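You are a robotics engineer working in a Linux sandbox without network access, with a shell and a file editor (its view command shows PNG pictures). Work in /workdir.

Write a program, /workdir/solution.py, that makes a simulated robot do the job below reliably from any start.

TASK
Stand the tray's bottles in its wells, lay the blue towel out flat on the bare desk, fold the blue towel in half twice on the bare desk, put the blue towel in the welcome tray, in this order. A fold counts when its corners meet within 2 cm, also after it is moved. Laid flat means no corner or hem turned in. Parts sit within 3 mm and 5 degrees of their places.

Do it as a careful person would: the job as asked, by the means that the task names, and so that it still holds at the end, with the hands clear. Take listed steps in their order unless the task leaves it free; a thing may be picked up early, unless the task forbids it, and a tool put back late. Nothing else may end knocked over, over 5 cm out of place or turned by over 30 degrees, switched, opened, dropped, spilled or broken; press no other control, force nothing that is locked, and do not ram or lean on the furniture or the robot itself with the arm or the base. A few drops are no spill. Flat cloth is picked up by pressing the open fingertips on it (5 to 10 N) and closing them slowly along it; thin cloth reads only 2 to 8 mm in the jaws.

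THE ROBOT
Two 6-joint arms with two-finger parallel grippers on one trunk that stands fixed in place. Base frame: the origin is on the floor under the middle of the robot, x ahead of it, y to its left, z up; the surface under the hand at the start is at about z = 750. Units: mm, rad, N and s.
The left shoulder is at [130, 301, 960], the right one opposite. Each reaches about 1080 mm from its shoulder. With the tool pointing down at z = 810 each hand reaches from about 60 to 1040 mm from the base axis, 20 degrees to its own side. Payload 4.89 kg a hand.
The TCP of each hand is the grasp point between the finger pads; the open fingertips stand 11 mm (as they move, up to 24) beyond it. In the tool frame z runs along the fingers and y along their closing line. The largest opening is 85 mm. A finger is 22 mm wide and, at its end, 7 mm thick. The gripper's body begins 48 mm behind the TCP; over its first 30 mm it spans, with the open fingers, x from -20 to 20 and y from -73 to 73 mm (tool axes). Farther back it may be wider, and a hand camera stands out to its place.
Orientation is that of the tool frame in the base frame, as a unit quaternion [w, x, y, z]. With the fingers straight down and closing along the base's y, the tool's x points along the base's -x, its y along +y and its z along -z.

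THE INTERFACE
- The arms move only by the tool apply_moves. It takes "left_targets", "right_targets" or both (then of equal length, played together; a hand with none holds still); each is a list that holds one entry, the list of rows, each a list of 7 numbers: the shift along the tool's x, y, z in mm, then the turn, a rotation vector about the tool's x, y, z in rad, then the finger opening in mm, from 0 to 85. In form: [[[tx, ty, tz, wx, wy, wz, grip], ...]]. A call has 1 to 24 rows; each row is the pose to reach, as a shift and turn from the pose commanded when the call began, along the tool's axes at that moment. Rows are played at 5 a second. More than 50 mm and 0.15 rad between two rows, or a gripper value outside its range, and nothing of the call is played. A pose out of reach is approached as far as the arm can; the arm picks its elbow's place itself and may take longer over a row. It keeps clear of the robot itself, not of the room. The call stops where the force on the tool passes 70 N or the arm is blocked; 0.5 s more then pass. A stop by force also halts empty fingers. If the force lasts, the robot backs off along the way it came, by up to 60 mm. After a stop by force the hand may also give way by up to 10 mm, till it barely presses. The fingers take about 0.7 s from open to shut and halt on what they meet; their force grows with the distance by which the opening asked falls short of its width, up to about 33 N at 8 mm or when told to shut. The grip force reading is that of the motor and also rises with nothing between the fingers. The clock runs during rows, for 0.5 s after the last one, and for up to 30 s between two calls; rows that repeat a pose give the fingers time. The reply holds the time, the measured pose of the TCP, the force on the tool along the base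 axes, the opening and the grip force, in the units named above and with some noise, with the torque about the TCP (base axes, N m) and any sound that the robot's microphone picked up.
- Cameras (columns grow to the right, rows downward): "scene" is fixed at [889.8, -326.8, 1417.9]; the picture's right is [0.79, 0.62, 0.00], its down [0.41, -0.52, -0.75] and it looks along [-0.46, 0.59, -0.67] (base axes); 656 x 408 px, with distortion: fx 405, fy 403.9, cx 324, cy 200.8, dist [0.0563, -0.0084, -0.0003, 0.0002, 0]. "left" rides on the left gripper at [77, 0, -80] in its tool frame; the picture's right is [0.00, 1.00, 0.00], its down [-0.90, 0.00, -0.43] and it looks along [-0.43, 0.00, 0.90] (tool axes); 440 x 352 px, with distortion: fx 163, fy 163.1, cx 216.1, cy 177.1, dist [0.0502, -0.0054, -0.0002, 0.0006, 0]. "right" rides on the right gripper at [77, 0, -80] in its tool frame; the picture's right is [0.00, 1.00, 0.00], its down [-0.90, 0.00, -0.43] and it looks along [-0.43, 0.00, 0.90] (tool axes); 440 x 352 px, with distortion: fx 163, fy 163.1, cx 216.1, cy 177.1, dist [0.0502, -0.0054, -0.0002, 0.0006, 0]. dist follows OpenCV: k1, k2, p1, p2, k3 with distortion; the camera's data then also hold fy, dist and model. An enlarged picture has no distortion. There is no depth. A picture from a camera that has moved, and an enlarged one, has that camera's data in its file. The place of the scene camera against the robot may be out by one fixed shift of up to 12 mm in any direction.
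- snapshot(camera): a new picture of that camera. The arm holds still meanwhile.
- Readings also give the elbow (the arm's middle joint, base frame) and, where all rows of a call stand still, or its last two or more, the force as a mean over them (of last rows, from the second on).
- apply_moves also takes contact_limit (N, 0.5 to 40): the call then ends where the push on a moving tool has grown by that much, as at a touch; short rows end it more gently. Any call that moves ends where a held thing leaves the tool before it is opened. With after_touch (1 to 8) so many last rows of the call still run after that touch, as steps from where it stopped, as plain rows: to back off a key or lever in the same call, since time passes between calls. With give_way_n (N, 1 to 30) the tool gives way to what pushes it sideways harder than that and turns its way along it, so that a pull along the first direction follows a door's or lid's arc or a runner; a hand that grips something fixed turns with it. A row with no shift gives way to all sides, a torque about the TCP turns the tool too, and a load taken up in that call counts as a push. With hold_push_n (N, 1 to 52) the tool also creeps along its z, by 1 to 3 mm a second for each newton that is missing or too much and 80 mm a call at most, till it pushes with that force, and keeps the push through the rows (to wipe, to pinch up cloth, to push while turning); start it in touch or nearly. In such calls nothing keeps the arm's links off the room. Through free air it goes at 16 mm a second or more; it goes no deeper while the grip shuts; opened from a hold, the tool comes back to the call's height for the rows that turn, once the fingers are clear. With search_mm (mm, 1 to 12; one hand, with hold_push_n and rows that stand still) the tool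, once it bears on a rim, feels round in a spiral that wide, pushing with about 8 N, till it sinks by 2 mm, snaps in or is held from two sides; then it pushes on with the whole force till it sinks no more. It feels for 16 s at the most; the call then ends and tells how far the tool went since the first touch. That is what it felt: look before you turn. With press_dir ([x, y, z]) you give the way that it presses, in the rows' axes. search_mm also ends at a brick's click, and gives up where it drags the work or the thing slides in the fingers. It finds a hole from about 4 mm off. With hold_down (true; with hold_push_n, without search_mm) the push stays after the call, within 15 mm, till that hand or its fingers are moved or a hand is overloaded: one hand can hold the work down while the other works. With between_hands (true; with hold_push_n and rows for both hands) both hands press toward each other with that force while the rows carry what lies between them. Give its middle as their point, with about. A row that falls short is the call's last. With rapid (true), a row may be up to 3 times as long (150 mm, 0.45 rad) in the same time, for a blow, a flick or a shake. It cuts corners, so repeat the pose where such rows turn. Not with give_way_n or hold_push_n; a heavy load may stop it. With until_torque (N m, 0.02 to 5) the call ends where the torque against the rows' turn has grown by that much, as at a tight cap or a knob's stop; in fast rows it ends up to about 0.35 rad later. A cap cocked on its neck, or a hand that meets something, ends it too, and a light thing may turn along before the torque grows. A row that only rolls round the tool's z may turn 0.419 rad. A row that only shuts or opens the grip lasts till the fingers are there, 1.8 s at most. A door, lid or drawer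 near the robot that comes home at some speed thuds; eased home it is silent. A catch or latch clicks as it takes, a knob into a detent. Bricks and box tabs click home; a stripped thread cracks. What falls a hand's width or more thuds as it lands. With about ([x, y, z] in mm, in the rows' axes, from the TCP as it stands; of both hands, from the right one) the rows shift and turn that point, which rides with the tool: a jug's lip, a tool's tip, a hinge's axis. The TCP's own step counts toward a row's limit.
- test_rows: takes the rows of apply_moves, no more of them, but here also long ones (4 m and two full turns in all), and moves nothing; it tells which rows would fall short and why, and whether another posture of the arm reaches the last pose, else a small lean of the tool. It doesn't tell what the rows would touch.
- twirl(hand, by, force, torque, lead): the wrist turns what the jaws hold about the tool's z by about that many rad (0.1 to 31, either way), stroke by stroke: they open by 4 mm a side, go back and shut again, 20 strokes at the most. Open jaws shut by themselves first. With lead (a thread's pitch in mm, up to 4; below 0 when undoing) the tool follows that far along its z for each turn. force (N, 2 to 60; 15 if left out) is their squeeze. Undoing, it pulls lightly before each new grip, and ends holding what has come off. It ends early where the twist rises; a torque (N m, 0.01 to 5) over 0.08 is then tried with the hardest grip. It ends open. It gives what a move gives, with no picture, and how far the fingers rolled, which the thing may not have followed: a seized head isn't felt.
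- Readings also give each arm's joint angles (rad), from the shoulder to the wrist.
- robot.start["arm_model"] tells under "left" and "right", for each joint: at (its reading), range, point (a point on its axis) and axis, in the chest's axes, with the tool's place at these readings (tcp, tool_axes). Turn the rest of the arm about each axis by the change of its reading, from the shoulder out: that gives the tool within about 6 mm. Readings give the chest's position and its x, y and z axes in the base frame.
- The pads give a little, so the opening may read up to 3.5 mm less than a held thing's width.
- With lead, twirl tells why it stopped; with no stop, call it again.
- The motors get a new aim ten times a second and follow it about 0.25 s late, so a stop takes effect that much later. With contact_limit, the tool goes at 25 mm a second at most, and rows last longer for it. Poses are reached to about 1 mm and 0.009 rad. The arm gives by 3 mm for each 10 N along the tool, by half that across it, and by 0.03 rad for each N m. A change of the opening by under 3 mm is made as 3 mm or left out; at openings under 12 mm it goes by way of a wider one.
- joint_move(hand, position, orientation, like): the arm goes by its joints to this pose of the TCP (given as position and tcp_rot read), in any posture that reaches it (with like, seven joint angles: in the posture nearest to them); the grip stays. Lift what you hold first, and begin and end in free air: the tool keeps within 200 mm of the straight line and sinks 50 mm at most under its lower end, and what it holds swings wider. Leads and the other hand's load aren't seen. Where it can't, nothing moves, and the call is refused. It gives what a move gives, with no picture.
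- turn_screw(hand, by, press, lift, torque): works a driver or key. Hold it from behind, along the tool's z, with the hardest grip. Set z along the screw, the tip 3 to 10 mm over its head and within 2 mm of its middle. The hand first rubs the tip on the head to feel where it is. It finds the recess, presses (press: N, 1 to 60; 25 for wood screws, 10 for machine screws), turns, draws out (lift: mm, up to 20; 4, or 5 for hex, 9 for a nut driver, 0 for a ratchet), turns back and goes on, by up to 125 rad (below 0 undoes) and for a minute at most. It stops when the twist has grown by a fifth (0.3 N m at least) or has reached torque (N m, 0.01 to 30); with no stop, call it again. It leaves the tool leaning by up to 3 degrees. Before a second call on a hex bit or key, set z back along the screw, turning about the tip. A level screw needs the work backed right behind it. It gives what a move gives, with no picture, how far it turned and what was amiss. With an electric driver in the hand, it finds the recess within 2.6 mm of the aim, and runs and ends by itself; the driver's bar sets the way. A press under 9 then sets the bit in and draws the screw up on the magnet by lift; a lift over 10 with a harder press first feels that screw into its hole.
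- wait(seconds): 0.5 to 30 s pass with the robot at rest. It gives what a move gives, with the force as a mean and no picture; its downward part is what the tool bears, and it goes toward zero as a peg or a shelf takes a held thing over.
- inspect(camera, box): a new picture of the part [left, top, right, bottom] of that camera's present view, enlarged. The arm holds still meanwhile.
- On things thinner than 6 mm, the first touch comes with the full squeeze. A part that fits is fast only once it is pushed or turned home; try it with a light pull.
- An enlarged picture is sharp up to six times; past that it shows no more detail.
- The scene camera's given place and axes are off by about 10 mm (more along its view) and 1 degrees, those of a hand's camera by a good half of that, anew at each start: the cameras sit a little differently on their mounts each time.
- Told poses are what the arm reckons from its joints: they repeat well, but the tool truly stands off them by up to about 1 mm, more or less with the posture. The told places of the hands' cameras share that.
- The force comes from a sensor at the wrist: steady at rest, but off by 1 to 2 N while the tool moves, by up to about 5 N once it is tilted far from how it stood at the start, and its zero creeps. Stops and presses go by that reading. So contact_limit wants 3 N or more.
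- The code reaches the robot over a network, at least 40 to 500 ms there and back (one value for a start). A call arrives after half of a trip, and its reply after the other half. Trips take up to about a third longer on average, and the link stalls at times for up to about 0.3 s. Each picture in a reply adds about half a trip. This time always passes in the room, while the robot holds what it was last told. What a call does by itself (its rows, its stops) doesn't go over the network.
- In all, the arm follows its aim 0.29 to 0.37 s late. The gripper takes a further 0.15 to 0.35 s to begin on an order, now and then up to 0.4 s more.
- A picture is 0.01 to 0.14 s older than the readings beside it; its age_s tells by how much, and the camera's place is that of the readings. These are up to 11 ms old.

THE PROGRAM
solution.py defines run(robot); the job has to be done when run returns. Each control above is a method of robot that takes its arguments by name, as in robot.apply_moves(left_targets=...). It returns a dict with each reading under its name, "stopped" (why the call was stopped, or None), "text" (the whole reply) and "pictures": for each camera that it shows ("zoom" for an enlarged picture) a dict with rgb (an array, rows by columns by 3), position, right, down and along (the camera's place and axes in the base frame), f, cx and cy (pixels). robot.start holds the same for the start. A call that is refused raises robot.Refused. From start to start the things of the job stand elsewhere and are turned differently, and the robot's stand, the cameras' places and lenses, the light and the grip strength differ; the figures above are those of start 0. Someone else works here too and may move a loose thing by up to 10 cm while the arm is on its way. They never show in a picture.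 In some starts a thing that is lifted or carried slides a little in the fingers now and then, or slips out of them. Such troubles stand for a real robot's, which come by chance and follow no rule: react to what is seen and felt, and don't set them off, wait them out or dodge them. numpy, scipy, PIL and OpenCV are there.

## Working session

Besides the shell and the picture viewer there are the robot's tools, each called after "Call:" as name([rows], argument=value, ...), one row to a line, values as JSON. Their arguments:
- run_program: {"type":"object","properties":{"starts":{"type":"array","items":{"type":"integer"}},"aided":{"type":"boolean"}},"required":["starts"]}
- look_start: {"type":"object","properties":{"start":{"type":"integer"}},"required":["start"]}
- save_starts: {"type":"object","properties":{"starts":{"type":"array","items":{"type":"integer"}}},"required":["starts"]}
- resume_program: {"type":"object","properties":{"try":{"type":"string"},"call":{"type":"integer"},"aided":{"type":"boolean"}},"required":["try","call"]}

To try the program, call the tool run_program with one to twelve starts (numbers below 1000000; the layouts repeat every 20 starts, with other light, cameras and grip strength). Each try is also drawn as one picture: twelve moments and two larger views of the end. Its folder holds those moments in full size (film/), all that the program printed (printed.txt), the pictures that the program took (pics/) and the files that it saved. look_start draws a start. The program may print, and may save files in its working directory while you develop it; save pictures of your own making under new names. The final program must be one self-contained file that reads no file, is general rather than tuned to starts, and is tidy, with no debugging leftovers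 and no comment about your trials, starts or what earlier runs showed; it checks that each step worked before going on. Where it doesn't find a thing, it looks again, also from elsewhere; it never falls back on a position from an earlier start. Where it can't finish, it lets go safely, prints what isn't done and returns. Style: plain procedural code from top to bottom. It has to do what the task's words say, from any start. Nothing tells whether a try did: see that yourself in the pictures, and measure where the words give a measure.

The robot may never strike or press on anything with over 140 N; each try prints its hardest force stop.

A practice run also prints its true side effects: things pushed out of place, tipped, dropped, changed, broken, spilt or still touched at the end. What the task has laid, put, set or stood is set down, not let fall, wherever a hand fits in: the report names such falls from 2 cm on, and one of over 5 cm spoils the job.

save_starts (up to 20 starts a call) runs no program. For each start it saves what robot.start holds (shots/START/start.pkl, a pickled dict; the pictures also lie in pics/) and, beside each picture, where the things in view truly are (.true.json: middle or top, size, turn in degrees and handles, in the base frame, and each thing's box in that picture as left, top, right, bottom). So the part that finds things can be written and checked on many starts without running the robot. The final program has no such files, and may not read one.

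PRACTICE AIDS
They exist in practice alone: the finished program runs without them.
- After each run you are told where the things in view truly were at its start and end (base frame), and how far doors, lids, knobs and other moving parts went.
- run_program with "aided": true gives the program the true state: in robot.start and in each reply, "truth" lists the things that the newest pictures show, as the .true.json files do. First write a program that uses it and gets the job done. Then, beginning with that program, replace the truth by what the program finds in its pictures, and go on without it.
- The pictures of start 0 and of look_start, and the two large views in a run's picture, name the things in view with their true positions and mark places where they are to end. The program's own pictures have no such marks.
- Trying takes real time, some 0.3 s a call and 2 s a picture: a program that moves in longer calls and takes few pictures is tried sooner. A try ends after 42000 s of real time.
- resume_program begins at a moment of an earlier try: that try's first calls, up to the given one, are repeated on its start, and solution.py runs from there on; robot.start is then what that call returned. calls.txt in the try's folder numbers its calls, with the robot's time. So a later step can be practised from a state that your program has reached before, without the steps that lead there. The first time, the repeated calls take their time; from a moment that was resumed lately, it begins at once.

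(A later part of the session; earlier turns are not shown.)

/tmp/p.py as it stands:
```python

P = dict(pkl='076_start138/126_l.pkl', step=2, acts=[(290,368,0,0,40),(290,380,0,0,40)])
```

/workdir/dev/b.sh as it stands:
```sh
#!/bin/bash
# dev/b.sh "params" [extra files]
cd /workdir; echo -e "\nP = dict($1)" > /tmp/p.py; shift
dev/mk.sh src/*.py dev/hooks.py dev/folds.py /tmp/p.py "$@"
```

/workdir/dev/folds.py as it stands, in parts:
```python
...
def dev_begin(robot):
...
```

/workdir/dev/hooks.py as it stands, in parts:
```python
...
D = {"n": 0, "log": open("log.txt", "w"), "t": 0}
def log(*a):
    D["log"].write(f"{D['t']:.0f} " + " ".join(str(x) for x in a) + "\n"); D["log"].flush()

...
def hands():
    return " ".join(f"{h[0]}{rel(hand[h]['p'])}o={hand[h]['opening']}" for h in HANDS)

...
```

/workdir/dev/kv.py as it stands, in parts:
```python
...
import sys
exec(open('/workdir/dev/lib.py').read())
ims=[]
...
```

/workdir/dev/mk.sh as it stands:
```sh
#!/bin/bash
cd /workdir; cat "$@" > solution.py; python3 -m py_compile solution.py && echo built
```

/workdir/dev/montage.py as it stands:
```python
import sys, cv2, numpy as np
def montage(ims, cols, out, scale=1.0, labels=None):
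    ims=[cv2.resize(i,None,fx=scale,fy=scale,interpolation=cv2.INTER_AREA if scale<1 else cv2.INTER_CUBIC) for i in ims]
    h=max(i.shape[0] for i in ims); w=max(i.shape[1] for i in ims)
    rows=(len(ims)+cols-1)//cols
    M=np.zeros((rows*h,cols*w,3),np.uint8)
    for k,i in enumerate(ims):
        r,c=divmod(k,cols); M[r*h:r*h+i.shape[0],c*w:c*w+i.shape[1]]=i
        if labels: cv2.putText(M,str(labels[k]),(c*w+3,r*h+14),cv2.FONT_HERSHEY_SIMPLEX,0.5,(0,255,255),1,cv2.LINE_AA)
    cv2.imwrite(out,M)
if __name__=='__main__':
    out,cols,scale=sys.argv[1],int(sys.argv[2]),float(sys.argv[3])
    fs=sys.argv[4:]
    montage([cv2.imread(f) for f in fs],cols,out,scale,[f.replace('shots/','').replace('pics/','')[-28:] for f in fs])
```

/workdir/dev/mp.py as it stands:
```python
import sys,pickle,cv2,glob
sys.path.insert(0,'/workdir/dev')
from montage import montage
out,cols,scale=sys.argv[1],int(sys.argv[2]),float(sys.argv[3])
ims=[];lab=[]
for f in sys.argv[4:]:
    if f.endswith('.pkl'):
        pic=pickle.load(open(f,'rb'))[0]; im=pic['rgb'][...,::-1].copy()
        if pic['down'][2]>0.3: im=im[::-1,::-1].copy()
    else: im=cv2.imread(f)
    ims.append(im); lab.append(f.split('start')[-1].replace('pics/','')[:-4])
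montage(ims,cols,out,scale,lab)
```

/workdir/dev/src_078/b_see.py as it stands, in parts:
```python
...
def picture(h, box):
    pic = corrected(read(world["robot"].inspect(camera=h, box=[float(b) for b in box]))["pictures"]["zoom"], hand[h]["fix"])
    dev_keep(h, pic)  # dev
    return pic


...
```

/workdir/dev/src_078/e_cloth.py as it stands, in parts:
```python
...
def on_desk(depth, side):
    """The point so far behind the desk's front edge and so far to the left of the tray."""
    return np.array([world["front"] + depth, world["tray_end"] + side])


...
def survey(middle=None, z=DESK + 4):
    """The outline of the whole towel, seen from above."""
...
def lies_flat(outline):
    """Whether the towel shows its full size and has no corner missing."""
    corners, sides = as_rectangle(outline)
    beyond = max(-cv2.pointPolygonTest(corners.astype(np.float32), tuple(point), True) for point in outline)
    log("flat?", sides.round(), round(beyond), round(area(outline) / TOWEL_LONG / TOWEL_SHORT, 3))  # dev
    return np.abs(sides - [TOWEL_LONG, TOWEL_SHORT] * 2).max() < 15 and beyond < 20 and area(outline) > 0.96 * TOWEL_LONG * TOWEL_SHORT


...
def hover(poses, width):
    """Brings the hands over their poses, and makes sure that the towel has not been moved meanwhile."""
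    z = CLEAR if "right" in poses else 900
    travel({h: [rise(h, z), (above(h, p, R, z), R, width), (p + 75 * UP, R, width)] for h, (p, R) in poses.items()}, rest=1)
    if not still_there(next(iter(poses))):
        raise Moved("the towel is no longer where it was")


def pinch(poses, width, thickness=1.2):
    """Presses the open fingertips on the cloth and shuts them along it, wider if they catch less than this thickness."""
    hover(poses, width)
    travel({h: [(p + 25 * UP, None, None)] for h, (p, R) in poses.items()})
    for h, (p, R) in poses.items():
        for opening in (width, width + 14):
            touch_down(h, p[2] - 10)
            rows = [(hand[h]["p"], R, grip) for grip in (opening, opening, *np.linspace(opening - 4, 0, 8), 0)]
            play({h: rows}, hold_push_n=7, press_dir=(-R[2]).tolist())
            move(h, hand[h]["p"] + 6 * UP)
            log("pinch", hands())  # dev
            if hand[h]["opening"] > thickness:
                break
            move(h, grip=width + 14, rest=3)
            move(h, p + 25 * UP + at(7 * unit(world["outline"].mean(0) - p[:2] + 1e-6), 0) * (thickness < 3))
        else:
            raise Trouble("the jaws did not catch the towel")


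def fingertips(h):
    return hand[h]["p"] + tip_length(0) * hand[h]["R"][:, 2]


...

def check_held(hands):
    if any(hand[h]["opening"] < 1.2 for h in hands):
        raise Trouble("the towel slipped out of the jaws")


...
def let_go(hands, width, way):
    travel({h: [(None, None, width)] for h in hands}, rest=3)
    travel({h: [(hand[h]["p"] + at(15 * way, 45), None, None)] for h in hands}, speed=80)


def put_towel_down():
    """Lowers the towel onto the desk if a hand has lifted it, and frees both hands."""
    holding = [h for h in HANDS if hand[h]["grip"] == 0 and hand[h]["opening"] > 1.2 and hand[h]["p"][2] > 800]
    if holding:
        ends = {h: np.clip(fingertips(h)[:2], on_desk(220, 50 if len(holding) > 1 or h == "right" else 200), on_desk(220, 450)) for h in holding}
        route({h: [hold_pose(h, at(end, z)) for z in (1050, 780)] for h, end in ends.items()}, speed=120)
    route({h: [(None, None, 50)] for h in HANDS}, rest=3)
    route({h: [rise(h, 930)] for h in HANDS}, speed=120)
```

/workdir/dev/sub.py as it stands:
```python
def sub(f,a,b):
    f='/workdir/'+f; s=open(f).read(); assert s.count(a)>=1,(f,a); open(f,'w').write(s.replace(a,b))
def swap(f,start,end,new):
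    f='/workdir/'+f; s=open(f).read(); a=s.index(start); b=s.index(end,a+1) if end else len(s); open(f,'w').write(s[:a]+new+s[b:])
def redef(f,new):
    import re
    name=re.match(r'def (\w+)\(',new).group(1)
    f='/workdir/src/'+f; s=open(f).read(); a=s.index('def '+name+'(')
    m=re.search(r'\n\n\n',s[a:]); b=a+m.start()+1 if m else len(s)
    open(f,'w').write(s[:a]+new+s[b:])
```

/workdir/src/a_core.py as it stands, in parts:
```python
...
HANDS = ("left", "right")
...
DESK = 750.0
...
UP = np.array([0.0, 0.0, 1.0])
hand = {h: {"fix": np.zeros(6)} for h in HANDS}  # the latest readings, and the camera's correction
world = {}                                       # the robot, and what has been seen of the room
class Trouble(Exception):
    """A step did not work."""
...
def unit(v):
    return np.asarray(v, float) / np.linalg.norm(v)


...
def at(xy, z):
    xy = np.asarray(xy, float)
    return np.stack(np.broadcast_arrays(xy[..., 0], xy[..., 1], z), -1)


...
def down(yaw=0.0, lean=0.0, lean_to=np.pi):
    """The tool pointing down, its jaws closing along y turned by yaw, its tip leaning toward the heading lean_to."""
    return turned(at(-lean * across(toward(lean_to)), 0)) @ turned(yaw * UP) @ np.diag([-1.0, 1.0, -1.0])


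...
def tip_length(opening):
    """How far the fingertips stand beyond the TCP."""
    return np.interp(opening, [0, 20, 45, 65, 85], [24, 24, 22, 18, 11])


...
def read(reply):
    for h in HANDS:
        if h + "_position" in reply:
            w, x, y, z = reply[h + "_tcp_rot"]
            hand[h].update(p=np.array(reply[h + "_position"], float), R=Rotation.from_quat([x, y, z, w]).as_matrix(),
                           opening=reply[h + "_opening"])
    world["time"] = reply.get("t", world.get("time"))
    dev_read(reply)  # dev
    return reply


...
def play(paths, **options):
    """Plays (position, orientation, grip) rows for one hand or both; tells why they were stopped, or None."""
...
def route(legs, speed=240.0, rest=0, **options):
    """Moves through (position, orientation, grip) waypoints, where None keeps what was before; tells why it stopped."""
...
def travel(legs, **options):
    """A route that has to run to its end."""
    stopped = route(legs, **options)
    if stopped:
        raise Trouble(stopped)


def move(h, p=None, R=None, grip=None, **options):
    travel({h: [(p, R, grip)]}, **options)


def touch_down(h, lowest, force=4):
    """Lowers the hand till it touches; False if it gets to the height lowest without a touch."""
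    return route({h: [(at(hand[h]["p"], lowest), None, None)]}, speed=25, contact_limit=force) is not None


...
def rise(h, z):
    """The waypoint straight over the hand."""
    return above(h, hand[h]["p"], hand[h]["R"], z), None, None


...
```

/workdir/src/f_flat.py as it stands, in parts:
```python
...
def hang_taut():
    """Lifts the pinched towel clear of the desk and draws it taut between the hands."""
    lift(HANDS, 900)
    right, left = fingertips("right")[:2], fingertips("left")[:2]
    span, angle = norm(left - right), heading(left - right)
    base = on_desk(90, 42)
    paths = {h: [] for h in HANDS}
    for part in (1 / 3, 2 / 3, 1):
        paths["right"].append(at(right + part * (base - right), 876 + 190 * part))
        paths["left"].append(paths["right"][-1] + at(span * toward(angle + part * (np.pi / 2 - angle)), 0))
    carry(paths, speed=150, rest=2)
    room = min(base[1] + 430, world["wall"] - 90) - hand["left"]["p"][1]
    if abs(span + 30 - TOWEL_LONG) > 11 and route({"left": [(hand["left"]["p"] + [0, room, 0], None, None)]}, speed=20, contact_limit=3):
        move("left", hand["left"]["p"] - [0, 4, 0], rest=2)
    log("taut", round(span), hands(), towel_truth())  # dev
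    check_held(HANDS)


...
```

```bash
cd /workdir; cat runs/08[678]*/log.txt | cut -c1-200; python3 dev/mp.py view/a.png 4 0.9 runs/08[678]*/*_l.pkl && echo ok
```

```text
290 flat? [397. 234. 377. 277.] 12 0.857
290 still 0
300 pinch l[284,366,780]o=7.5 r[7,-806,1061]o=84.7
310 survey 112 open 0.96 top 773 [[45,433,753],[24,36,754],[321,42,753],[320,399,759]]
310 flat? [370. 272. 397. 298.] 10 0.949
288 flat? [397. 234. 377. 277.] 12 0.857
288 still 0
298 pinch l[286,366,782]o=8.8 r[7,-806,1061]o=84.7
307 survey 110 open 0.95 top 775 [[41,434,753],[33,37,754],[330,55,753],[327,398,753]]
307 flat? [397. 298. 345. 285.] 16 0.938
292 act l[290,369,782]o=0.0 r[7,-806,1061]o=84.7 [-3.1, -0.6, 9.3]
297 survey 113 open 0.97 top 778 [[25,427,753],[22,36,754],[317,33,753],[315,396,778]]
297 flat? [376. 297. 392. 296.] 11 0.964
303 act l[290,380,782]o=0.0 r[7,-806,1061]o=84.7 [-3.4, 0.5, 8.4]
308 survey 113 open 0.97 top 769 [[26,428,753],[22,36,754],[317,33,753],[318,399,769]]
308 flat? [375. 295. 392. 296.] 11 0.962
ok
```

View /workdir/view/a.png

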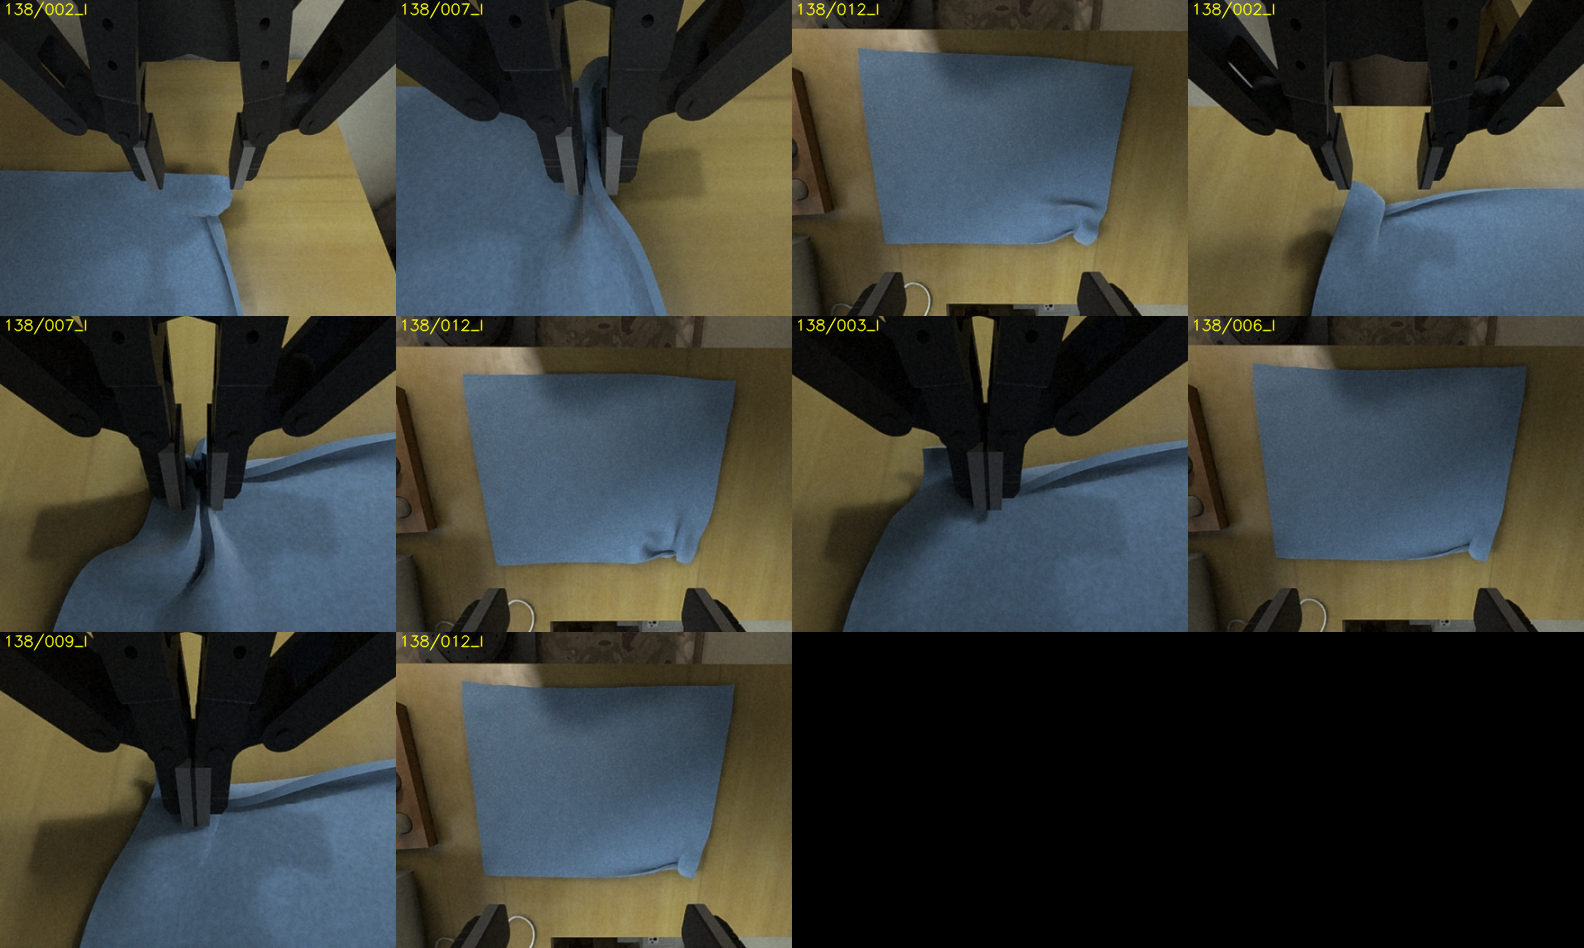

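```bash
cd /workdir && cat > dev/r_knot3.py <<'EOF'

def run(robot):
    world["robot"] = robot
    read(robot.start)
    dev_begin(robot)
    h = "left"
    for X, Y, yaw, width, most in P["acts"]:
        R = down(yaw)
        p = at(on_desk(X, Y), DESK + tip_length(width))
        travel({h: [rise(h, 860), (at(p, 860), R, width), (p + 25 * UP, None, None)]}, rest=1)
        touch_down(h, p[2] - 10)
        rows = [(hand[h]["p"], R, grip) for grip in (width, width, *np.linspace(width - 4, 15, 6), 15, 15)]
        play({h: rows}, hold_push_n=7)
        log("ask 15", hands(), D["last"]["left_gripper_force"])
        for ask in (12, 9, 6, 3, 0):
            if D["last"]["left_gripper_force"] > most:
                break
            route({h: [(None, None, ask)]}, rest=2)
            log("ask", ask, hands(), D["last"]["left_gripper_force"], D["last"]["left_force"])
        p = hand["left"]["p"]
        log(route({"left": [(p + 36 * UP, None, None)]}, speed=60, rest=2), hands(), D["last"]["left_gripper_force"])
        picture("left", [110, 130, 330, 306])
        route({"left": [(p + 6 * UP, None, None)]}, speed=60)
        let_go(["left"], 50, np.zeros(2))
        lies_flat(survey())
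    for ask in (15, 12, 9, 6, 3, 0):
        route({h: [(None, None, ask)]}, rest=2)
        log("empty", ask, hands(), D["last"]["left_gripper_force"])
EOF
dev/b.sh "pkl='076_start138/126_l.pkl', step=2, acts=[(283,366,1.57,40,10),(46,405,1.57,36,50)]" dev/r_knot3.py
```

```text
built
```

Call:
resume_program(try="076_start138", call=126, aided=true)

```text
start 138: the program ran to its end; ended at 353 s after 32 calls; force stops 0; side effects: none; picture: runs/089_start138/film.png
truly, at the start (base frame, mm): welcome tray middle [558.0, -6.0, 764.0], turned 93.0 degrees; mouthwash bottle middle [583.0, -110.0, 798.0], turned 93.0 degrees; mouthwash bottle middle [534.0, -40.0, 798.0], turned 93.0 degrees; mouthwash bottle middle [571.0, 34.0, 798.0], turned 93.0 degrees; blue towel middle [585.0, 377.0, 771.0], its own corners [[588.0, 424.0, 753.0], [656.0, 312.0, 753.0], [591.0, 261.0, 754.0], [476.0, 460.0, 753.0]], 28% lying open; bare desk top [615.0, 194.0, 750.0], turned -90.0 degrees; welcome tray top [559.0, -39.0, 756.0], turned 93.0 degrees; white box middle [812.0, -50.0, 825.0], turned -93.0 degrees
truly, at the end (base frame, mm): welcome tray middle [558.0, -6.0, 764.0], turned 93.0 degrees; mouthwash bottle middle [486.0, 121.0, 798.0], turned 98.0 degrees; mouthwash bottle middle [550.0, 125.0, 798.0], turned 98.0 degrees; mouthwash bottle middle [614.0, 129.0, 798.0], turned 84.0 degrees; blue towel middle [565.0, 438.0, 754.0], its own corners [[420.0, 634.0, 757.0], [413.0, 246.0, 754.0], [711.0, 244.0, 753.0], [706.0, 614.0, 761.0]], 98% lying open; bare desk top [615.0, 194.0, 750.0], turned -90.0 degrees; welcome tray top [559.0, -39.0, 756.0], turned 93.0 degrees
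```

```bash
cd /workdir && dev/b.sh "pkl='076_start138/126_l.pkl', step=2, acts=[(287,366,0,40,10)]" dev/r_knot3.py
```

```text
built
```

Call:
resume_program(try="076_start138", call=126, aided=true)

```text
start 138: the program ran to its end; ended at 326 s after 20 calls; force stops 0; side effects: none; picture: runs/090_start138/film.png
truly, at the start (base frame, mm): welcome tray middle [558.0, -6.0, 764.0], turned 93.0 degrees; mouthwash bottle middle [583.0, -110.0, 798.0], turned 93.0 degrees; mouthwash bottle middle [534.0, -40.0, 798.0], turned 93.0 degrees; mouthwash bottle middle [571.0, 34.0, 798.0], turned 93.0 degrees; blue towel middle [585.0, 377.0, 771.0], its own corners [[588.0, 424.0, 753.0], [656.0, 312.0, 753.0], [591.0, 261.0, 754.0], [476.0, 460.0, 753.0]], 28% lying open; bare desk top [615.0, 194.0, 750.0], turned -90.0 degrees; welcome tray top [559.0, -39.0, 756.0], turned 93.0 degrees; white box middle [812.0, -50.0, 825.0], turned -93.0 degrees
truly, at the end (base frame, mm): welcome tray middle [558.0, -6.0, 764.0], turned 93.0 degrees; mouthwash bottle middle [486.0, 121.0, 798.0], turned 98.0 degrees; mouthwash bottle middle [550.0, 125.0, 798.0], turned 98.0 degrees; mouthwash bottle middle [614.0, 129.0, 798.0], turned 84.0 degrees; blue towel middle [569.0, 437.0, 753.0], its own corners [[427.0, 635.0, 753.0], [417.0, 241.0, 754.0], [714.0, 248.0, 753.0], [708.0, 586.0, 753.0]], 96% lying open; bare desk top [615.0, 194.0, 750.0], turned -90.0 degrees; welcome tray top [559.0, -39.0, 756.0], turned 93.0 degrees
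```

```bash
cd /workdir; cat runs/0{89,90}*/log.txt | cut -c1-200; python3 dev/mp.py view/a.png 4 0.9 runs/0{89,90}*/*_l.pkl && echo ok
```

```text
295 ask 15 l[282,367,778]o=16.3 r[7,-806,1061]o=84.7 7.3
297 ask 12 l[282,367,778]o=14.3 r[7,-806,1061]o=84.7 12.0 [-0.1, 0.8, 6.7]
299 None l[282,367,811]o=12.2 r[7,-806,1061]o=84.7 4.1
308 survey 113 open 0.97 top 775 [[34,429,753],[22,36,754],[319,38,753],[319,406,758]]
308 flat? [373. 285. 394. 298.] 11 0.961
319 ask 15 l[48,405,777]o=15.0 r[7,-806,1061]o=84.7 1.0
321 ask 12 l[48,405,778]o=12.9 r[7,-806,1061]o=84.7 3.4 [0.2, 0.1, 7.0]
323 ask 9 l[48,405,778]o=10.9 r[7,-806,1061]o=84.7 6.7 [0.7, 0.4, 7.8]
325 ask 6 l[47,405,778]o=7.5 r[7,-806,1061]o=84.7 6.8 [-1.5, 2.4, 7.1]
327 ask 3 l[47,405,778]o=5.4 r[7,-806,1061]o=84.7 10.7 [-1.8, 2.6, 7.1]
329 ask 0 l[47,406,778]o=3.1 r[7,-806,1061]o=84.7 36.1 [-1.1, 2.7, 9.1]
331 None l[46,404,811]o=2.7 r[7,-806,1061]o=84.7 37.3
341 survey 114 open 0.98 top 775 [[28,428,757],[21,40,754],[319,38,753],[314,408,761]]
341 flat? [376. 289. 391. 298.] 9 0.967
344 empty 15 l[231,221,1069]o=15.3 r[7,-806,1061]o=84.7 0.1
345 empty 12 l[231,221,1069]o=11.9 r[7,-806,1061]o=84.7 0.1
347 empty 9 l[231,221,1069]o=8.5 r[7,-806,1061]o=84.7 0.0
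349 empty 6 l[231,221,1069]o=5.1 r[7,-806,1061]o=84.7 0.1
351 empty 3 l[231,221,1069]o=2.4 r[7,-806,1061]o=84.7 0.0
352 empty 0 l[231,221,1069]o=0.0 r[7,-806,1061]o=84.7 29.9
295 ask 15 l[286,367,778]o=15.6 r[7,-806,1061]o=84.7 3.8
297 ask 12 l[286,367,779]o=12.9 r[7,-806,1061]o=84.7 3.8 [-0.5, 2.0, 6.1]
298 ask 9 l[286,368,779]o=10.5 r[7,-806,1061]o=84.7 6.5 [-1.9, 1.7, 7.0]
300 ask 6 l[286,367,779]o=8.8 r[7,-806,1061]o=84.7 11.1 [-2.2, 1.8, 6.9]
302 None l[286,367,812]o=8.2 r[7,-806,1061]o=84.7 9.7
309 lag [5]
313 survey 112 open 0.96 top 768 [[35,429,753],[25,35,754],[322,42,753],[316,380,753]]
313 flat? [355. 289. 395. 298.] 15 0.952
315 empty 15 l[229,220,1070]o=15.0 r[7,-806,1061]o=84.7 0.1
318 empty 12 l[229,220,1070]o=11.6 r[7,-806,1061]o=84.7 0.1
320 empty 9 l[229,220,1070]o=9.2 r[7,-806,1061]o=84.7 0.0
322 empty 6 l[229,220,1070]o=5.4 r[7,-806,1061]o=84.7 0.1
324 empty 3 l[229,220,1070]o=3.1 r[7,-806,1061]o=84.7 0.0
326 empty 0 l[229,220,1070]o=0.0 r[7,-806,1061]o=84.7 29.7
ok
```

View /workdir/view/a.png

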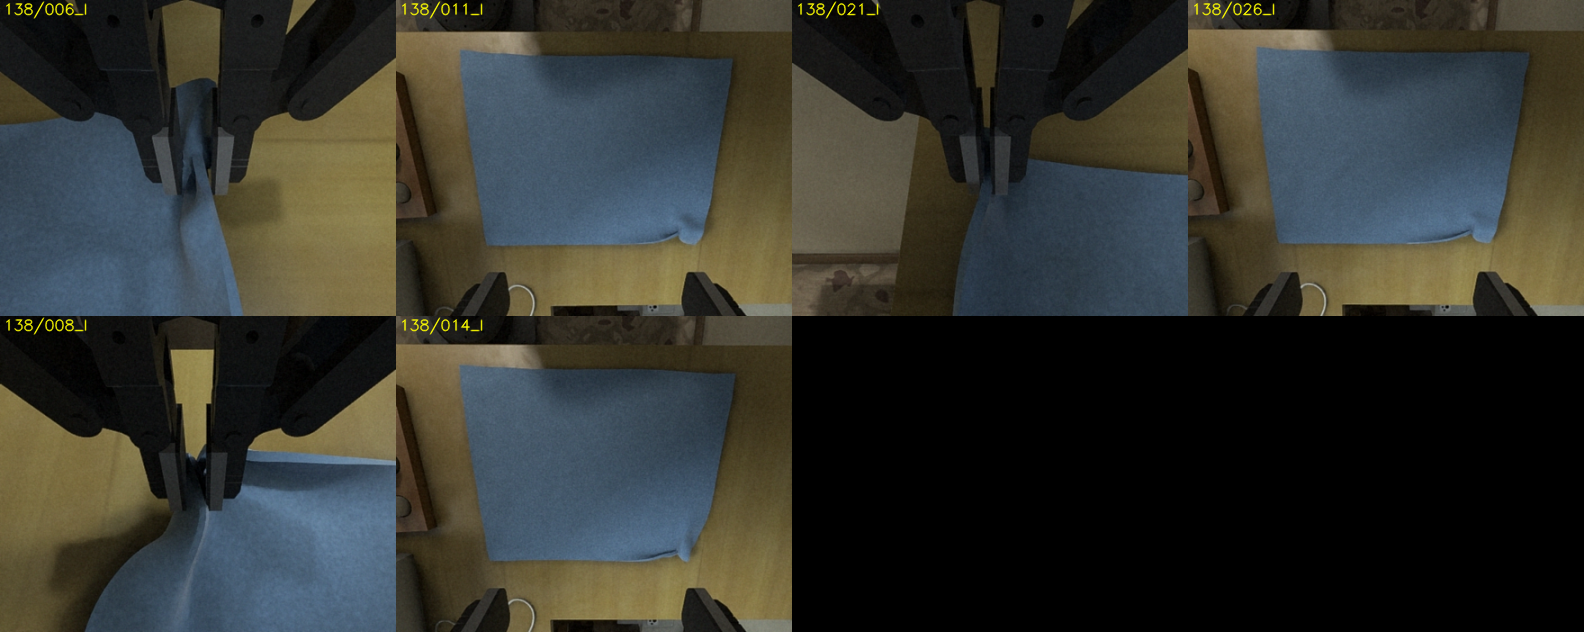

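```bash
cd /workdir && cat > /tmp/e.py <<'EOF'
import sys; sys.path.insert(0,'/workdir/dev')
from sub import *
sub('src/a_core.py','opening=reply[h + "_opening"])','opening=reply[h + "_opening"], squeeze=reply[h + "_gripper_force"])')
swap('src/e_cloth.py','def pinch(poses','def fingertips(','''def squeeze(h, force):
    """Shuts the jaws in steps till they press this hard, since a full squeeze can tangle a thick bunch; tells whether they hold cloth."""
    while hand[h]["squeeze"] < force and hand[h]["grip"] > 0:
        move(h, grip=max(hand[h]["grip"] - 3, 0), rest=2)
        log("squeeze", h, hand[h]["grip"], hand[h]["opening"], hand[h]["squeeze"])  # dev
    return hand[h]["opening"] > 1.2


def pinch(poses, width):
    """Presses the open fingertips on the cloth and shuts them along it; if they catch nothing, again, wider and farther in."""
    hover(poses, width)
    travel({h: [(p + 25 * UP, None, None)] for h, (p, R) in poses.items()})
    for h, (p, R) in poses.items():
        for opening in (width, width + 14):
            touch_down(h, p[2] - 10)
            rows = [(hand[h]["p"], R, grip) for grip in (opening, opening, *np.linspace(opening - 4, 9, 6), 9)]
            play({h: rows}, hold_push_n=7, press_dir=(-R[2]).tolist())
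            log("squeeze", h, hand[h]["grip"], hand[h]["opening"], hand[h]["squeeze"])  # dev
            squeeze(h, 12)
            move(h, hand[h]["p"] + 6 * UP)
            log("pinch", hands())  # dev
            if squeeze(h, 7):
                break
            move(h, grip=width + 14, rest=3)
            move(h, p + at(7 * unit(world["outline"].mean(0) - p[:2]), 25))
        else:
            raise Trouble("the jaws did not catch the towel")


''')
redef('e_cloth.py','''def check_held(hands):
    if not all(squeeze(h, 7) for h in hands):
        raise Trouble("the towel slipped out of the jaws")
''')
sub('src/e_cloth.py','''hand[h]["grip"] == 0 and hand[h]["opening"] > 1.2 and''','''hand[h]["squeeze"] > 2 and 1.2 < hand[h]["opening"] < 20 and''')
sub('src/f_flat.py','''log("taut", round(span), hands(),''','''log("taut", round(span), hands(), [(hand[h]["grip"], hand[h]["squeeze"]) for h in HANDS],''')
EOF
python3 /tmp/e.py && grep -n "thickness" src/*.py; sed -i 's/ hold \\|/ hold \\| squeeze \\|/' dev/l.sh; dev/b.sh "impatience=3, patience=1100"
```

```text
built
```

Call:
run_program(starts=[141,143,146,147,150,153,155,156,157,158,177,178], aided=true)

```text
start 141: the program ran to its end; ended at 471 s after 224 calls; force stops 0; side effects: none; picture: runs/091_start141/film.png
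truly, at the start (base frame, mm): welcome tray middle [497.0, 210.0, 764.0], turned -94.0 degrees; mouthwash bottle middle [485.0, 316.0, 798.0], turned -94.0 degrees; mouthwash bottle middle [525.0, 241.0, 798.0], turned -94.0 degrees; mouthwash bottle middle [479.0, 172.0, 798.0], turned -94.0 degrees; blue towel middle [519.0, 466.0, 772.0], its own corners [[527.0, 509.0, 753.0], [595.0, 401.0, 753.0], [514.0, 347.0, 790.0], [412.0, 546.0, 753.0]], 30% lying open; bare desk top [565.0, 294.0, 750.0], turned -90.0 degrees; welcome tray top [500.0, 243.0, 756.0], turned -94.0 degrees; white box middle [763.0, 50.0, 825.0], turned -93.0 degrees
truly, at the end (base frame, mm): welcome tray middle [497.0, 210.0, 764.0], turned -94.0 degrees; mouthwash bottle middle [423.0, 84.0, 798.0], turned -103.0 degrees; mouthwash bottle middle [487.0, 79.0, 798.0], turned -87.0 degrees; mouthwash bottle middle [550.0, 74.0, 798.0], turned -101.0 degrees; blue towel middle [498.0, 262.0, 769.0], its own corners [[563.0, 358.0, 759.0], [570.0, 349.0, 777.0], [567.0, 354.0, 772.0], [571.0, 361.0, 764.0]], 25% lying open; bare desk top [565.0, 294.0, 750.0], turned -90.0 degrees; welcome tray top [500.0, 243.0, 756.0], turned -94.0 degrees; white box middle [763.0, 50.0, 825.0], turned -93.0 degrees
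Done.

start 143: the program ran to its end; ended at 531 s after 244 calls; force stops 0; side effects: none; picture: runs/091_start143/film.png
truly, at the start (base frame, mm): welcome tray middle [647.0, 2.0, 764.0], turned -94.0 degrees; mouthwash bottle middle [633.0, 108.0, 798.0], turned -94.0 degrees; mouthwash bottle middle [673.0, 34.0, 798.0], turned -94.0 degrees; mouthwash bottle middle [629.0, -36.0, 798.0], turned -94.0 degrees; blue towel middle [664.0, 366.0, 770.0], its own corners [[672.0, 411.0, 753.0], [738.0, 304.0, 753.0], [665.0, 242.0, 761.0], [562.0, 442.0, 753.0]], 30% lying open; bare desk top [715.0, 194.0, 750.0], turned -90.0 degrees; welcome tray top [649.0, 35.0, 756.0], turned -94.0 degrees
truly, at the end (base frame, mm): welcome tray middle [646.0, 2.0, 764.0], turned -94.0 degrees; mouthwash bottle middle [574.0, -125.0, 798.0], turned -99.0 degrees; mouthwash bottle middle [638.0, -129.0, 798.0], turned -86.0 degrees; mouthwash bottle middle [701.0, -134.0, 798.0], turned -98.0 degrees; blue towel middle [647.0, 57.0, 768.0], its own corners [[714.0, 146.0, 759.0], [724.0, 141.0, 777.0], [717.0, 149.0, 774.0], [723.0, 154.0, 759.0]], 26% lying open; bare desk top [715.0, 194.0, 750.0], turned -90.0 degrees; welcome tray top [648.0, 35.0, 756.0], turned -94.0 degrees; white box middle [912.0, -50.0, 825.0], turned -93.0 degrees
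Done.

start 146: the program ran to its end; ended at 1159 s after 520 calls; force stops 0; side effects: none; picture: runs/091_start146/film.png
truly, at the start (base frame, mm): welcome tray middle [629.0, 148.0, 764.0], turned -84.0 degrees; mouthwash bottle middle [598.0, 250.0, 798.0], turned -84.0 degrees; mouthwash bottle middle [650.0, 183.0, 798.0], turned -84.0 degrees; mouthwash bottle middle [618.0, 107.0, 798.0], turned -84.0 degrees; blue towel middle [717.0, 511.0, 771.0], its own corners [[723.0, 557.0, 753.0], [794.0, 447.0, 753.0], [730.0, 392.0, 758.0], [614.0, 594.0, 754.0]], 29% lying open; bare desk top [715.0, 344.0, 750.0], turned -90.0 degrees; welcome tray top [625.0, 180.0, 756.0], turned -84.0 degrees
truly, at the end (base frame, mm): welcome tray middle [629.0, 148.0, 764.0], turned -84.0 degrees; mouthwash bottle middle [578.0, 10.0, 798.0], turned -76.0 degrees; mouthwash bottle middle [643.0, 16.0, 798.0], turned -77.0 degrees; mouthwash bottle middle [706.0, 23.0, 798.0], turned -125.0 degrees; blue towel middle [622.0, 200.0, 768.0], its own corners [[673.0, 304.0, 779.0], [676.0, 301.0, 759.0], [675.0, 310.0, 761.0], [673.0, 307.0, 774.0]], 26% lying open; bare desk top [715.0, 344.0, 750.0], turned -90.0 degrees; welcome tray top [625.0, 180.0, 756.0], turned -84.0 degrees; white box middle [913.0, 100.0, 825.0], turned -93.0 degrees
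Done.

start 147: the program ran to its end; ended at 537 s after 241 calls; force stops 0; side effects: none; picture: runs/091_start147/film.png
truly, at the start (base frame, mm): welcome tray middle [584.0, 155.0, 764.0], turned -91.0 degrees; mouthwash bottle middle [565.0, 260.0, 798.0], turned -91.0 degrees; mouthwash bottle middle [609.0, 187.0, 798.0], turned -91.0 degrees; mouthwash bottle middle [568.0, 116.0, 798.0], turned -91.0 degrees; blue towel middle [653.0, 527.0, 771.0], its own corners [[661.0, 571.0, 753.0], [729.0, 460.0, 753.0], [662.0, 410.0, 755.0], [546.0, 605.0, 753.0]], 30% lying open; bare desk top [665.0, 344.0, 750.0], turned -90.0 degrees; welcome tray top [584.0, 188.0, 756.0], turned -91.0 degrees; white box middle [863.0, 100.0, 825.0], turned -93.0 degrees
truly, at the end (base frame, mm): welcome tray middle [583.0, 155.0, 764.0], turned -91.0 degrees; mouthwash bottle middle [517.0, 24.0, 798.0], turned -92.0 degrees; mouthwash bottle middle [582.0, 22.0, 798.0], turned -92.0 degrees; mouthwash bottle middle [645.0, 22.0, 798.0], turned -101.0 degrees; blue towel middle [584.0, 204.0, 769.0], its own corners [[656.0, 299.0, 760.0], [656.0, 294.0, 775.0], [650.0, 298.0, 770.0], [642.0, 310.0, 764.0]], 27% lying open; bare desk top [665.0, 344.0, 750.0], turned -90.0 degrees; welcome tray top [584.0, 188.0, 756.0], turned -91.0 degrees; white box middle [863.0, 100.0, 825.0], turned -93.0 degrees
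Done.

start 150: the program ran to its end; ended at 537 s after 235 calls; force stops 0; side effects: none; picture: runs/091_start150/film.png
truly, at the start (base frame, mm): welcome tray middle [641.0, 37.0, 764.0], turned -94.0 degrees; mouthwash bottle middle [628.0, 143.0, 798.0], turned -94.0 degrees; mouthwash bottle middle [668.0, 68.0, 798.0], turned -94.0 degrees; mouthwash bottle middle [623.0, -1.0, 798.0], turned -94.0 degrees; blue towel middle [680.0, 340.0, 770.0], its own corners [[684.0, 387.0, 753.0], [760.0, 283.0, 753.0], [686.0, 214.0, 756.0], [574.0, 422.0, 753.0]], 30% lying open; bare desk top [715.0, 144.0, 750.0], turned -90.0 degrees; welcome tray top [643.0, 70.0, 756.0], turned -94.0 degrees
truly, at the end (base frame, mm): welcome tray middle [641.0, 37.0, 764.0], turned -94.0 degrees; mouthwash bottle middle [567.0, -90.0, 798.0], turned -100.0 degrees; mouthwash bottle middle [631.0, -95.0, 798.0], turned -100.0 degrees; mouthwash bottle middle [695.0, -99.0, 798.0], turned -99.0 degrees; blue towel middle [642.0, 89.0, 768.0], its own corners [[712.0, 185.0, 759.0], [714.0, 174.0, 777.0], [710.0, 179.0, 772.0], [715.0, 189.0, 766.0]], 26% lying open; bare desk top [715.0, 144.0, 750.0], turned -90.0 degrees; welcome tray top [643.0, 70.0, 756.0], turned -94.0 degrees; white box middle [912.0, -100.0, 825.0], turned -93.0 degrees
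Done.

start 153: the program ran to its end; ended at 286 s after 162 calls; force stops 0; side effects: none; picture: runs/091_start153/film.png
truly, at the start (base frame, mm): welcome tray middle [517.0, 40.0, 764.0], turned -90.0 degrees; mouthwash bottle middle [496.0, 145.0, 798.0], turned -90.0 degrees; mouthwash bottle middle [542.0, 73.0, 798.0], turned -90.0 degrees; mouthwash bottle middle [502.0, 1.0, 798.0], turned -90.0 degrees; blue towel middle [605.0, 416.0, 771.0], its own corners [[613.0, 463.0, 753.0], [676.0, 350.0, 754.0], [613.0, 300.0, 755.0], [508.0, 508.0, 753.0]], 30% lying open; bare desk top [615.0, 244.0, 750.0], turned -90.0 degrees; welcome tray top [517.0, 73.0, 756.0], turned -90.0 degrees
truly, at the end (base frame, mm): welcome tray middle [516.0, 41.0, 764.0], turned -90.0 degrees; mouthwash bottle middle [507.0, 175.0, 771.0], turned 69.0 degrees; mouthwash bottle middle [516.0, -91.0, 798.0], turned -90.0 degrees; mouthwash bottle middle [579.0, -91.0, 798.0], turned -115.0 degrees; blue towel middle [605.0, 416.0, 771.0], its own corners [[613.0, 463.0, 753.0], [676.0, 350.0, 754.0], [613.0, 300.0, 755.0], [508.0, 508.0, 753.0]], 30% lying open; bare desk top [615.0, 244.0, 750.0], turned -90.0 degrees; welcome tray top [516.0, 74.0, 756.0], turned -90.0 degrees; white box middle [812.0, 0.0, 825.0], turned -93.0 degrees
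Setback: a bottle or the tray was not found
Setback: a bottle or the tray was not found
Not done: stand the bottles in the wells, lay the towel out flat, fold the towel twice, put the towel in the tray

start 155: the program ran to its end; ended at 1110 s after 510 calls; force stops 0; side effects: none; picture: runs/091_start155/film.png
truly, at the start (base frame, mm): welcome tray middle [552.0, 69.0, 764.0], turned -93.0 degrees; mouthwash bottle middle [537.0, 175.0, 798.0], turned -93.0 degrees; mouthwash bottle middle [579.0, 101.0, 798.0], turned -93.0 degrees; mouthwash bottle middle [536.0, 31.0, 798.0], turned -93.0 degrees; blue towel middle [599.0, 383.0, 770.0], its own corners [[608.0, 431.0, 753.0], [671.0, 322.0, 754.0], [608.0, 260.0, 757.0], [505.0, 478.0, 753.0]], 31% lying open; bare desk top [615.0, 194.0, 750.0], turned -90.0 degrees; welcome tray top [554.0, 102.0, 756.0], turned -93.0 degrees; white box middle [812.0, -50.0, 825.0], turned -93.0 degrees
truly, at the end (base frame, mm): welcome tray middle [552.0, 70.0, 764.0], turned -93.0 degrees; mouthwash bottle middle [482.0, -58.0, 798.0], turned -97.0 degrees; mouthwash bottle middle [546.0, -62.0, 798.0], turned -97.0 degrees; mouthwash bottle middle [610.0, -65.0, 798.0], turned -96.0 degrees; blue towel middle [487.0, 463.0, 752.0], its own corners [[468.0, 638.0, 756.0], [349.0, 296.0, 693.0], [377.0, 537.0, 702.0], [724.0, 526.0, 761.0]], 52% lying open; bare desk top [615.0, 194.0, 750.0], turned -90.0 degrees; welcome tray top [554.0, 103.0, 756.0], turned -93.0 degrees
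Setback: the towel does not lie flat
Setback: the towel does not lie flat
Not done: lay the towel out flat, fold the towel twice, put the towel in the tray

start 156: the program ran to its end; ended at 862 s after 386 calls; force stops 0; side effects: none; picture: runs/091_start156/film.png
truly, at the start (base frame, mm): welcome tray middle [627.0, 5.0, 764.0], turned -88.0 degrees; mouthwash bottle middle [605.0, 109.0, 798.0], turned -88.0 degrees; mouthwash bottle middle [651.0, 38.0, 798.0], turned -88.0 degrees; mouthwash bottle middle [613.0, -35.0, 798.0], turned -88.0 degrees; blue towel middle [702.0, 373.0, 771.0], its own corners [[705.0, 419.0, 753.0], [773.0, 308.0, 754.0], [708.0, 256.0, 753.0], [595.0, 458.0, 753.0]], 28% lying open; bare desk top [715.0, 194.0, 750.0], turned -90.0 degrees; welcome tray top [626.0, 37.0, 756.0], turned -88.0 degrees
truly, at the end (base frame, mm): welcome tray middle [627.0, 5.0, 764.0], turned -89.0 degrees; mouthwash bottle middle [566.0, -129.0, 798.0], turned -80.0 degrees; mouthwash bottle middle [631.0, -127.0, 798.0], turned -88.0 degrees; mouthwash bottle middle [694.0, -125.0, 798.0], turned -98.0 degrees; blue towel middle [628.0, 58.0, 768.0], its own corners [[691.0, 154.0, 773.0], [698.0, 163.0, 764.0], [696.0, 152.0, 759.0], [696.0, 149.0, 778.0]], 27% lying open; bare desk top [715.0, 194.0, 750.0], turned -90.0 degrees; welcome tray top [626.0, 38.0, 756.0], turned -89.0 degrees; white box middle [912.0, -50.0, 825.0], turned -93.0 degrees
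Setback: the towel no longer lies flat
Done.

start 157: the program ran to its end; ended at 1152 s after 534 calls; force stops 0; side effects: none; picture: runs/091_start157/film.png
truly, at the start (base frame, mm): welcome tray middle [580.0, 159.0, 764.0], turned 94.0 degrees; mouthwash bottle middle [607.0, 55.0, 798.0], turned 94.0 degrees; mouthwash bottle middle [557.0, 124.0, 798.0], turned 94.0 degrees; mouthwash bottle middle [592.0, 199.0, 798.0], turned 94.0 degrees; blue towel middle [618.0, 460.0, 771.0], its own corners [[625.0, 508.0, 753.0], [696.0, 398.0, 753.0], [622.0, 340.0, 755.0], [516.0, 547.0, 753.0]], 29% lying open; bare desk top [665.0, 294.0, 750.0], turned -90.0 degrees; welcome tray top [582.0, 126.0, 756.0], turned 94.0 degrees
truly, at the end (base frame, mm): welcome tray middle [580.0, 159.0, 764.0], turned 94.0 degrees; mouthwash bottle middle [507.0, 285.0, 798.0], turned -102.0 degrees; mouthwash bottle middle [571.0, 290.0, 798.0], turned 101.0 degrees; mouthwash bottle middle [635.0, 295.0, 798.0], turned 88.0 degrees; blue towel middle [572.0, 523.0, 751.0], its own corners [[747.0, 649.0, 759.0], [410.0, 606.0, 679.0], [431.0, 592.0, 746.0], [789.0, 440.0, 755.0]], 58% lying open; bare desk top [665.0, 294.0, 750.0], turned -90.0 degrees; welcome tray top [582.0, 126.0, 756.0], turned 94.0 degrees; thick USB cable middle [970.0, 266.0, 759.0]; white box middle [863.0, 50.0, 825.0], turned -93.0 degrees; battery charger plug middle [1039.0, 249.0, 755.0], turned 100.0 degrees; battery charger cord middle [1071.0, 302.0, 761.0]
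Setback: the towel does not lie flat
Setback: the towel does not lie flat
Not done: lay the towel out flat, fold the towel twice, put the towel in the tray

start 158: the program ran to its end; ended at 1128 s after 505 calls; force stops 0; side effects: none; picture: runs/091_start158/film.png
truly, at the start (base frame, mm): welcome tray middle [558.0, -6.0, 764.0], turned 93.0 degrees; mouthwash bottle middle [583.0, -110.0, 798.0], turned 93.0 degrees; mouthwash bottle middle [534.0, -40.0, 798.0], turned 93.0 degrees; mouthwash bottle middle [571.0, 34.0, 798.0], turned 93.0 degrees; blue towel middle [585.0, 377.0, 771.0], its own corners [[588.0, 424.0, 753.0], [656.0, 312.0, 753.0], [591.0, 261.0, 754.0], [476.0, 460.0, 753.0]], 28% lying open; bare desk top [615.0, 194.0, 750.0], turned -90.0 degrees; welcome tray top [559.0, -39.0, 756.0], turned 93.0 degrees; white box middle [812.0, -50.0, 825.0], turned -93.0 degrees
truly, at the end (base frame, mm): welcome tray middle [558.0, -6.0, 764.0], turned 93.0 degrees; mouthwash bottle middle [486.0, 122.0, 798.0], turned 103.0 degrees; mouthwash bottle middle [551.0, 126.0, 798.0], turned 99.0 degrees; mouthwash bottle middle [614.0, 130.0, 798.0], turned 84.0 degrees; blue towel middle [576.0, 424.0, 755.0], its own corners [[449.0, 214.0, 754.0], [421.0, 611.0, 753.0], [691.0, 632.0, 755.0], [731.0, 254.0, 773.0]], 91% lying open; bare desk top [615.0, 194.0, 750.0], turned -90.0 degrees; welcome tray top [559.0, -39.0, 756.0], turned 93.0 degrees; thick USB cable middle [920.0, 166.0, 759.0]; white box middle [812.0, -50.0, 825.0], turned -93.0 degrees; battery charger plug middle [989.0, 149.0, 755.0], turned 100.0 degrees; battery charger cord middle [1021.0, 202.0, 761.0]; camera base middle [984.0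, 55.0, 760.0], turned -128.0 degrees; thick USB cable USB-A plug middle [1036.0, 110.0, 784.0], turned -45.0 degrees
Setback: the towel does not lie flat
Setback: the towel does not lie flat
Not done: lay the towel out flat, fold the towel twice, put the towel in the tray

start 177: the program ran to its end; ended at 541 s after 268 calls; force stops 0; side effects: none; picture: runs/091_start177/film.png
truly, at the start (base frame, mm): welcome tray middle [580.0, 159.0, 764.0], turned 94.0 degrees; mouthwash bottle middle [607.0, 55.0, 798.0], turned 94.0 degrees; mouthwash bottle middle [557.0, 124.0, 798.0], turned 94.0 degrees; mouthwash bottle middle [592.0, 199.0, 798.0], turned 94.0 degrees; blue towel middle [618.0, 460.0, 771.0], its own corners [[625.0, 508.0, 753.0], [696.0, 398.0, 753.0], [622.0, 340.0, 755.0], [516.0, 547.0, 753.0]], 29% lying open; bare desk top [665.0, 294.0, 750.0], turned -90.0 degrees; welcome tray top [582.0, 126.0, 756.0], turned 94.0 degrees
truly, at the end (base frame, mm): welcome tray middle [580.0, 159.0, 764.0], turned 94.0 degrees; mouthwash bottle middle [507.0, 286.0, 798.0], turned 99.0 degrees; mouthwash bottle middle [571.0, 291.0, 798.0], turned 99.0 degrees; mouthwash bottle middle [635.0, 294.0, 798.0], turned 85.0 degrees; blue towel middle [580.0, 144.0, 768.0], its own corners [[642.0, 253.0, 761.0], [629.0, 249.0, 771.0], [637.0, 244.0, 777.0], [644.0, 239.0, 759.0]], 26% lying open; bare desk top [665.0, 294.0, 750.0], turned -90.0 degrees; welcome tray top [582.0, 126.0, 756.0], turned 94.0 degrees; white box middle [863.0, 50.0, 825.0], turned -93.0 degrees
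Done.

start 178: the program ran to its end; ended at 637 s after 271 calls; force stops 0; side effects: none; picture: runs/091_start178/film.png
truly, at the start (base frame, mm): welcome tray middle [558.0, -6.0, 764.0], turned 93.0 degrees; mouthwash bottle middle [583.0, -110.0, 798.0], turned 93.0 degrees; mouthwash bottle middle [534.0, -40.0, 798.0], turned 93.0 degrees; mouthwash bottle middle [571.0, 34.0, 798.0], turned 93.0 degrees; blue towel middle [585.0, 377.0, 771.0], its own corners [[588.0, 424.0, 753.0], [656.0, 312.0, 753.0], [591.0, 261.0, 754.0], [476.0, 460.0, 753.0]], 28% lying open; bare desk top [615.0, 194.0, 750.0], turned -90.0 degrees; welcome tray top [559.0, -39.0, 756.0], turned 93.0 degrees; white box middle [812.0, -50.0, 825.0], turned -93.0 degrees
truly, at the end (base frame, mm): welcome tray middle [558.0, -6.0, 764.0], turned 93.0 degrees; mouthwash bottle middle [487.0, 122.0, 798.0], turned 97.0 degrees; mouthwash bottle middle [551.0, 126.0, 798.0], turned 99.0 degrees; mouthwash bottle middle [614.0, 130.0, 798.0], turned 85.0 degrees; blue towel middle [563.0, -14.0, 768.0], its own corners [[630.0, 88.0, 759.0], [617.0, 88.0, 765.0], [625.0, 85.0, 781.0], [631.0, 75.0, 759.0]], 26% lying open; bare desk top [615.0, 194.0, 750.0], turned -90.0 degrees; welcome tray top [559.0, -39.0, 756.0], turned 93.0 degrees; white box middle [812.0, -50.0, 825.0], turned -93.0 degrees
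Done.
```

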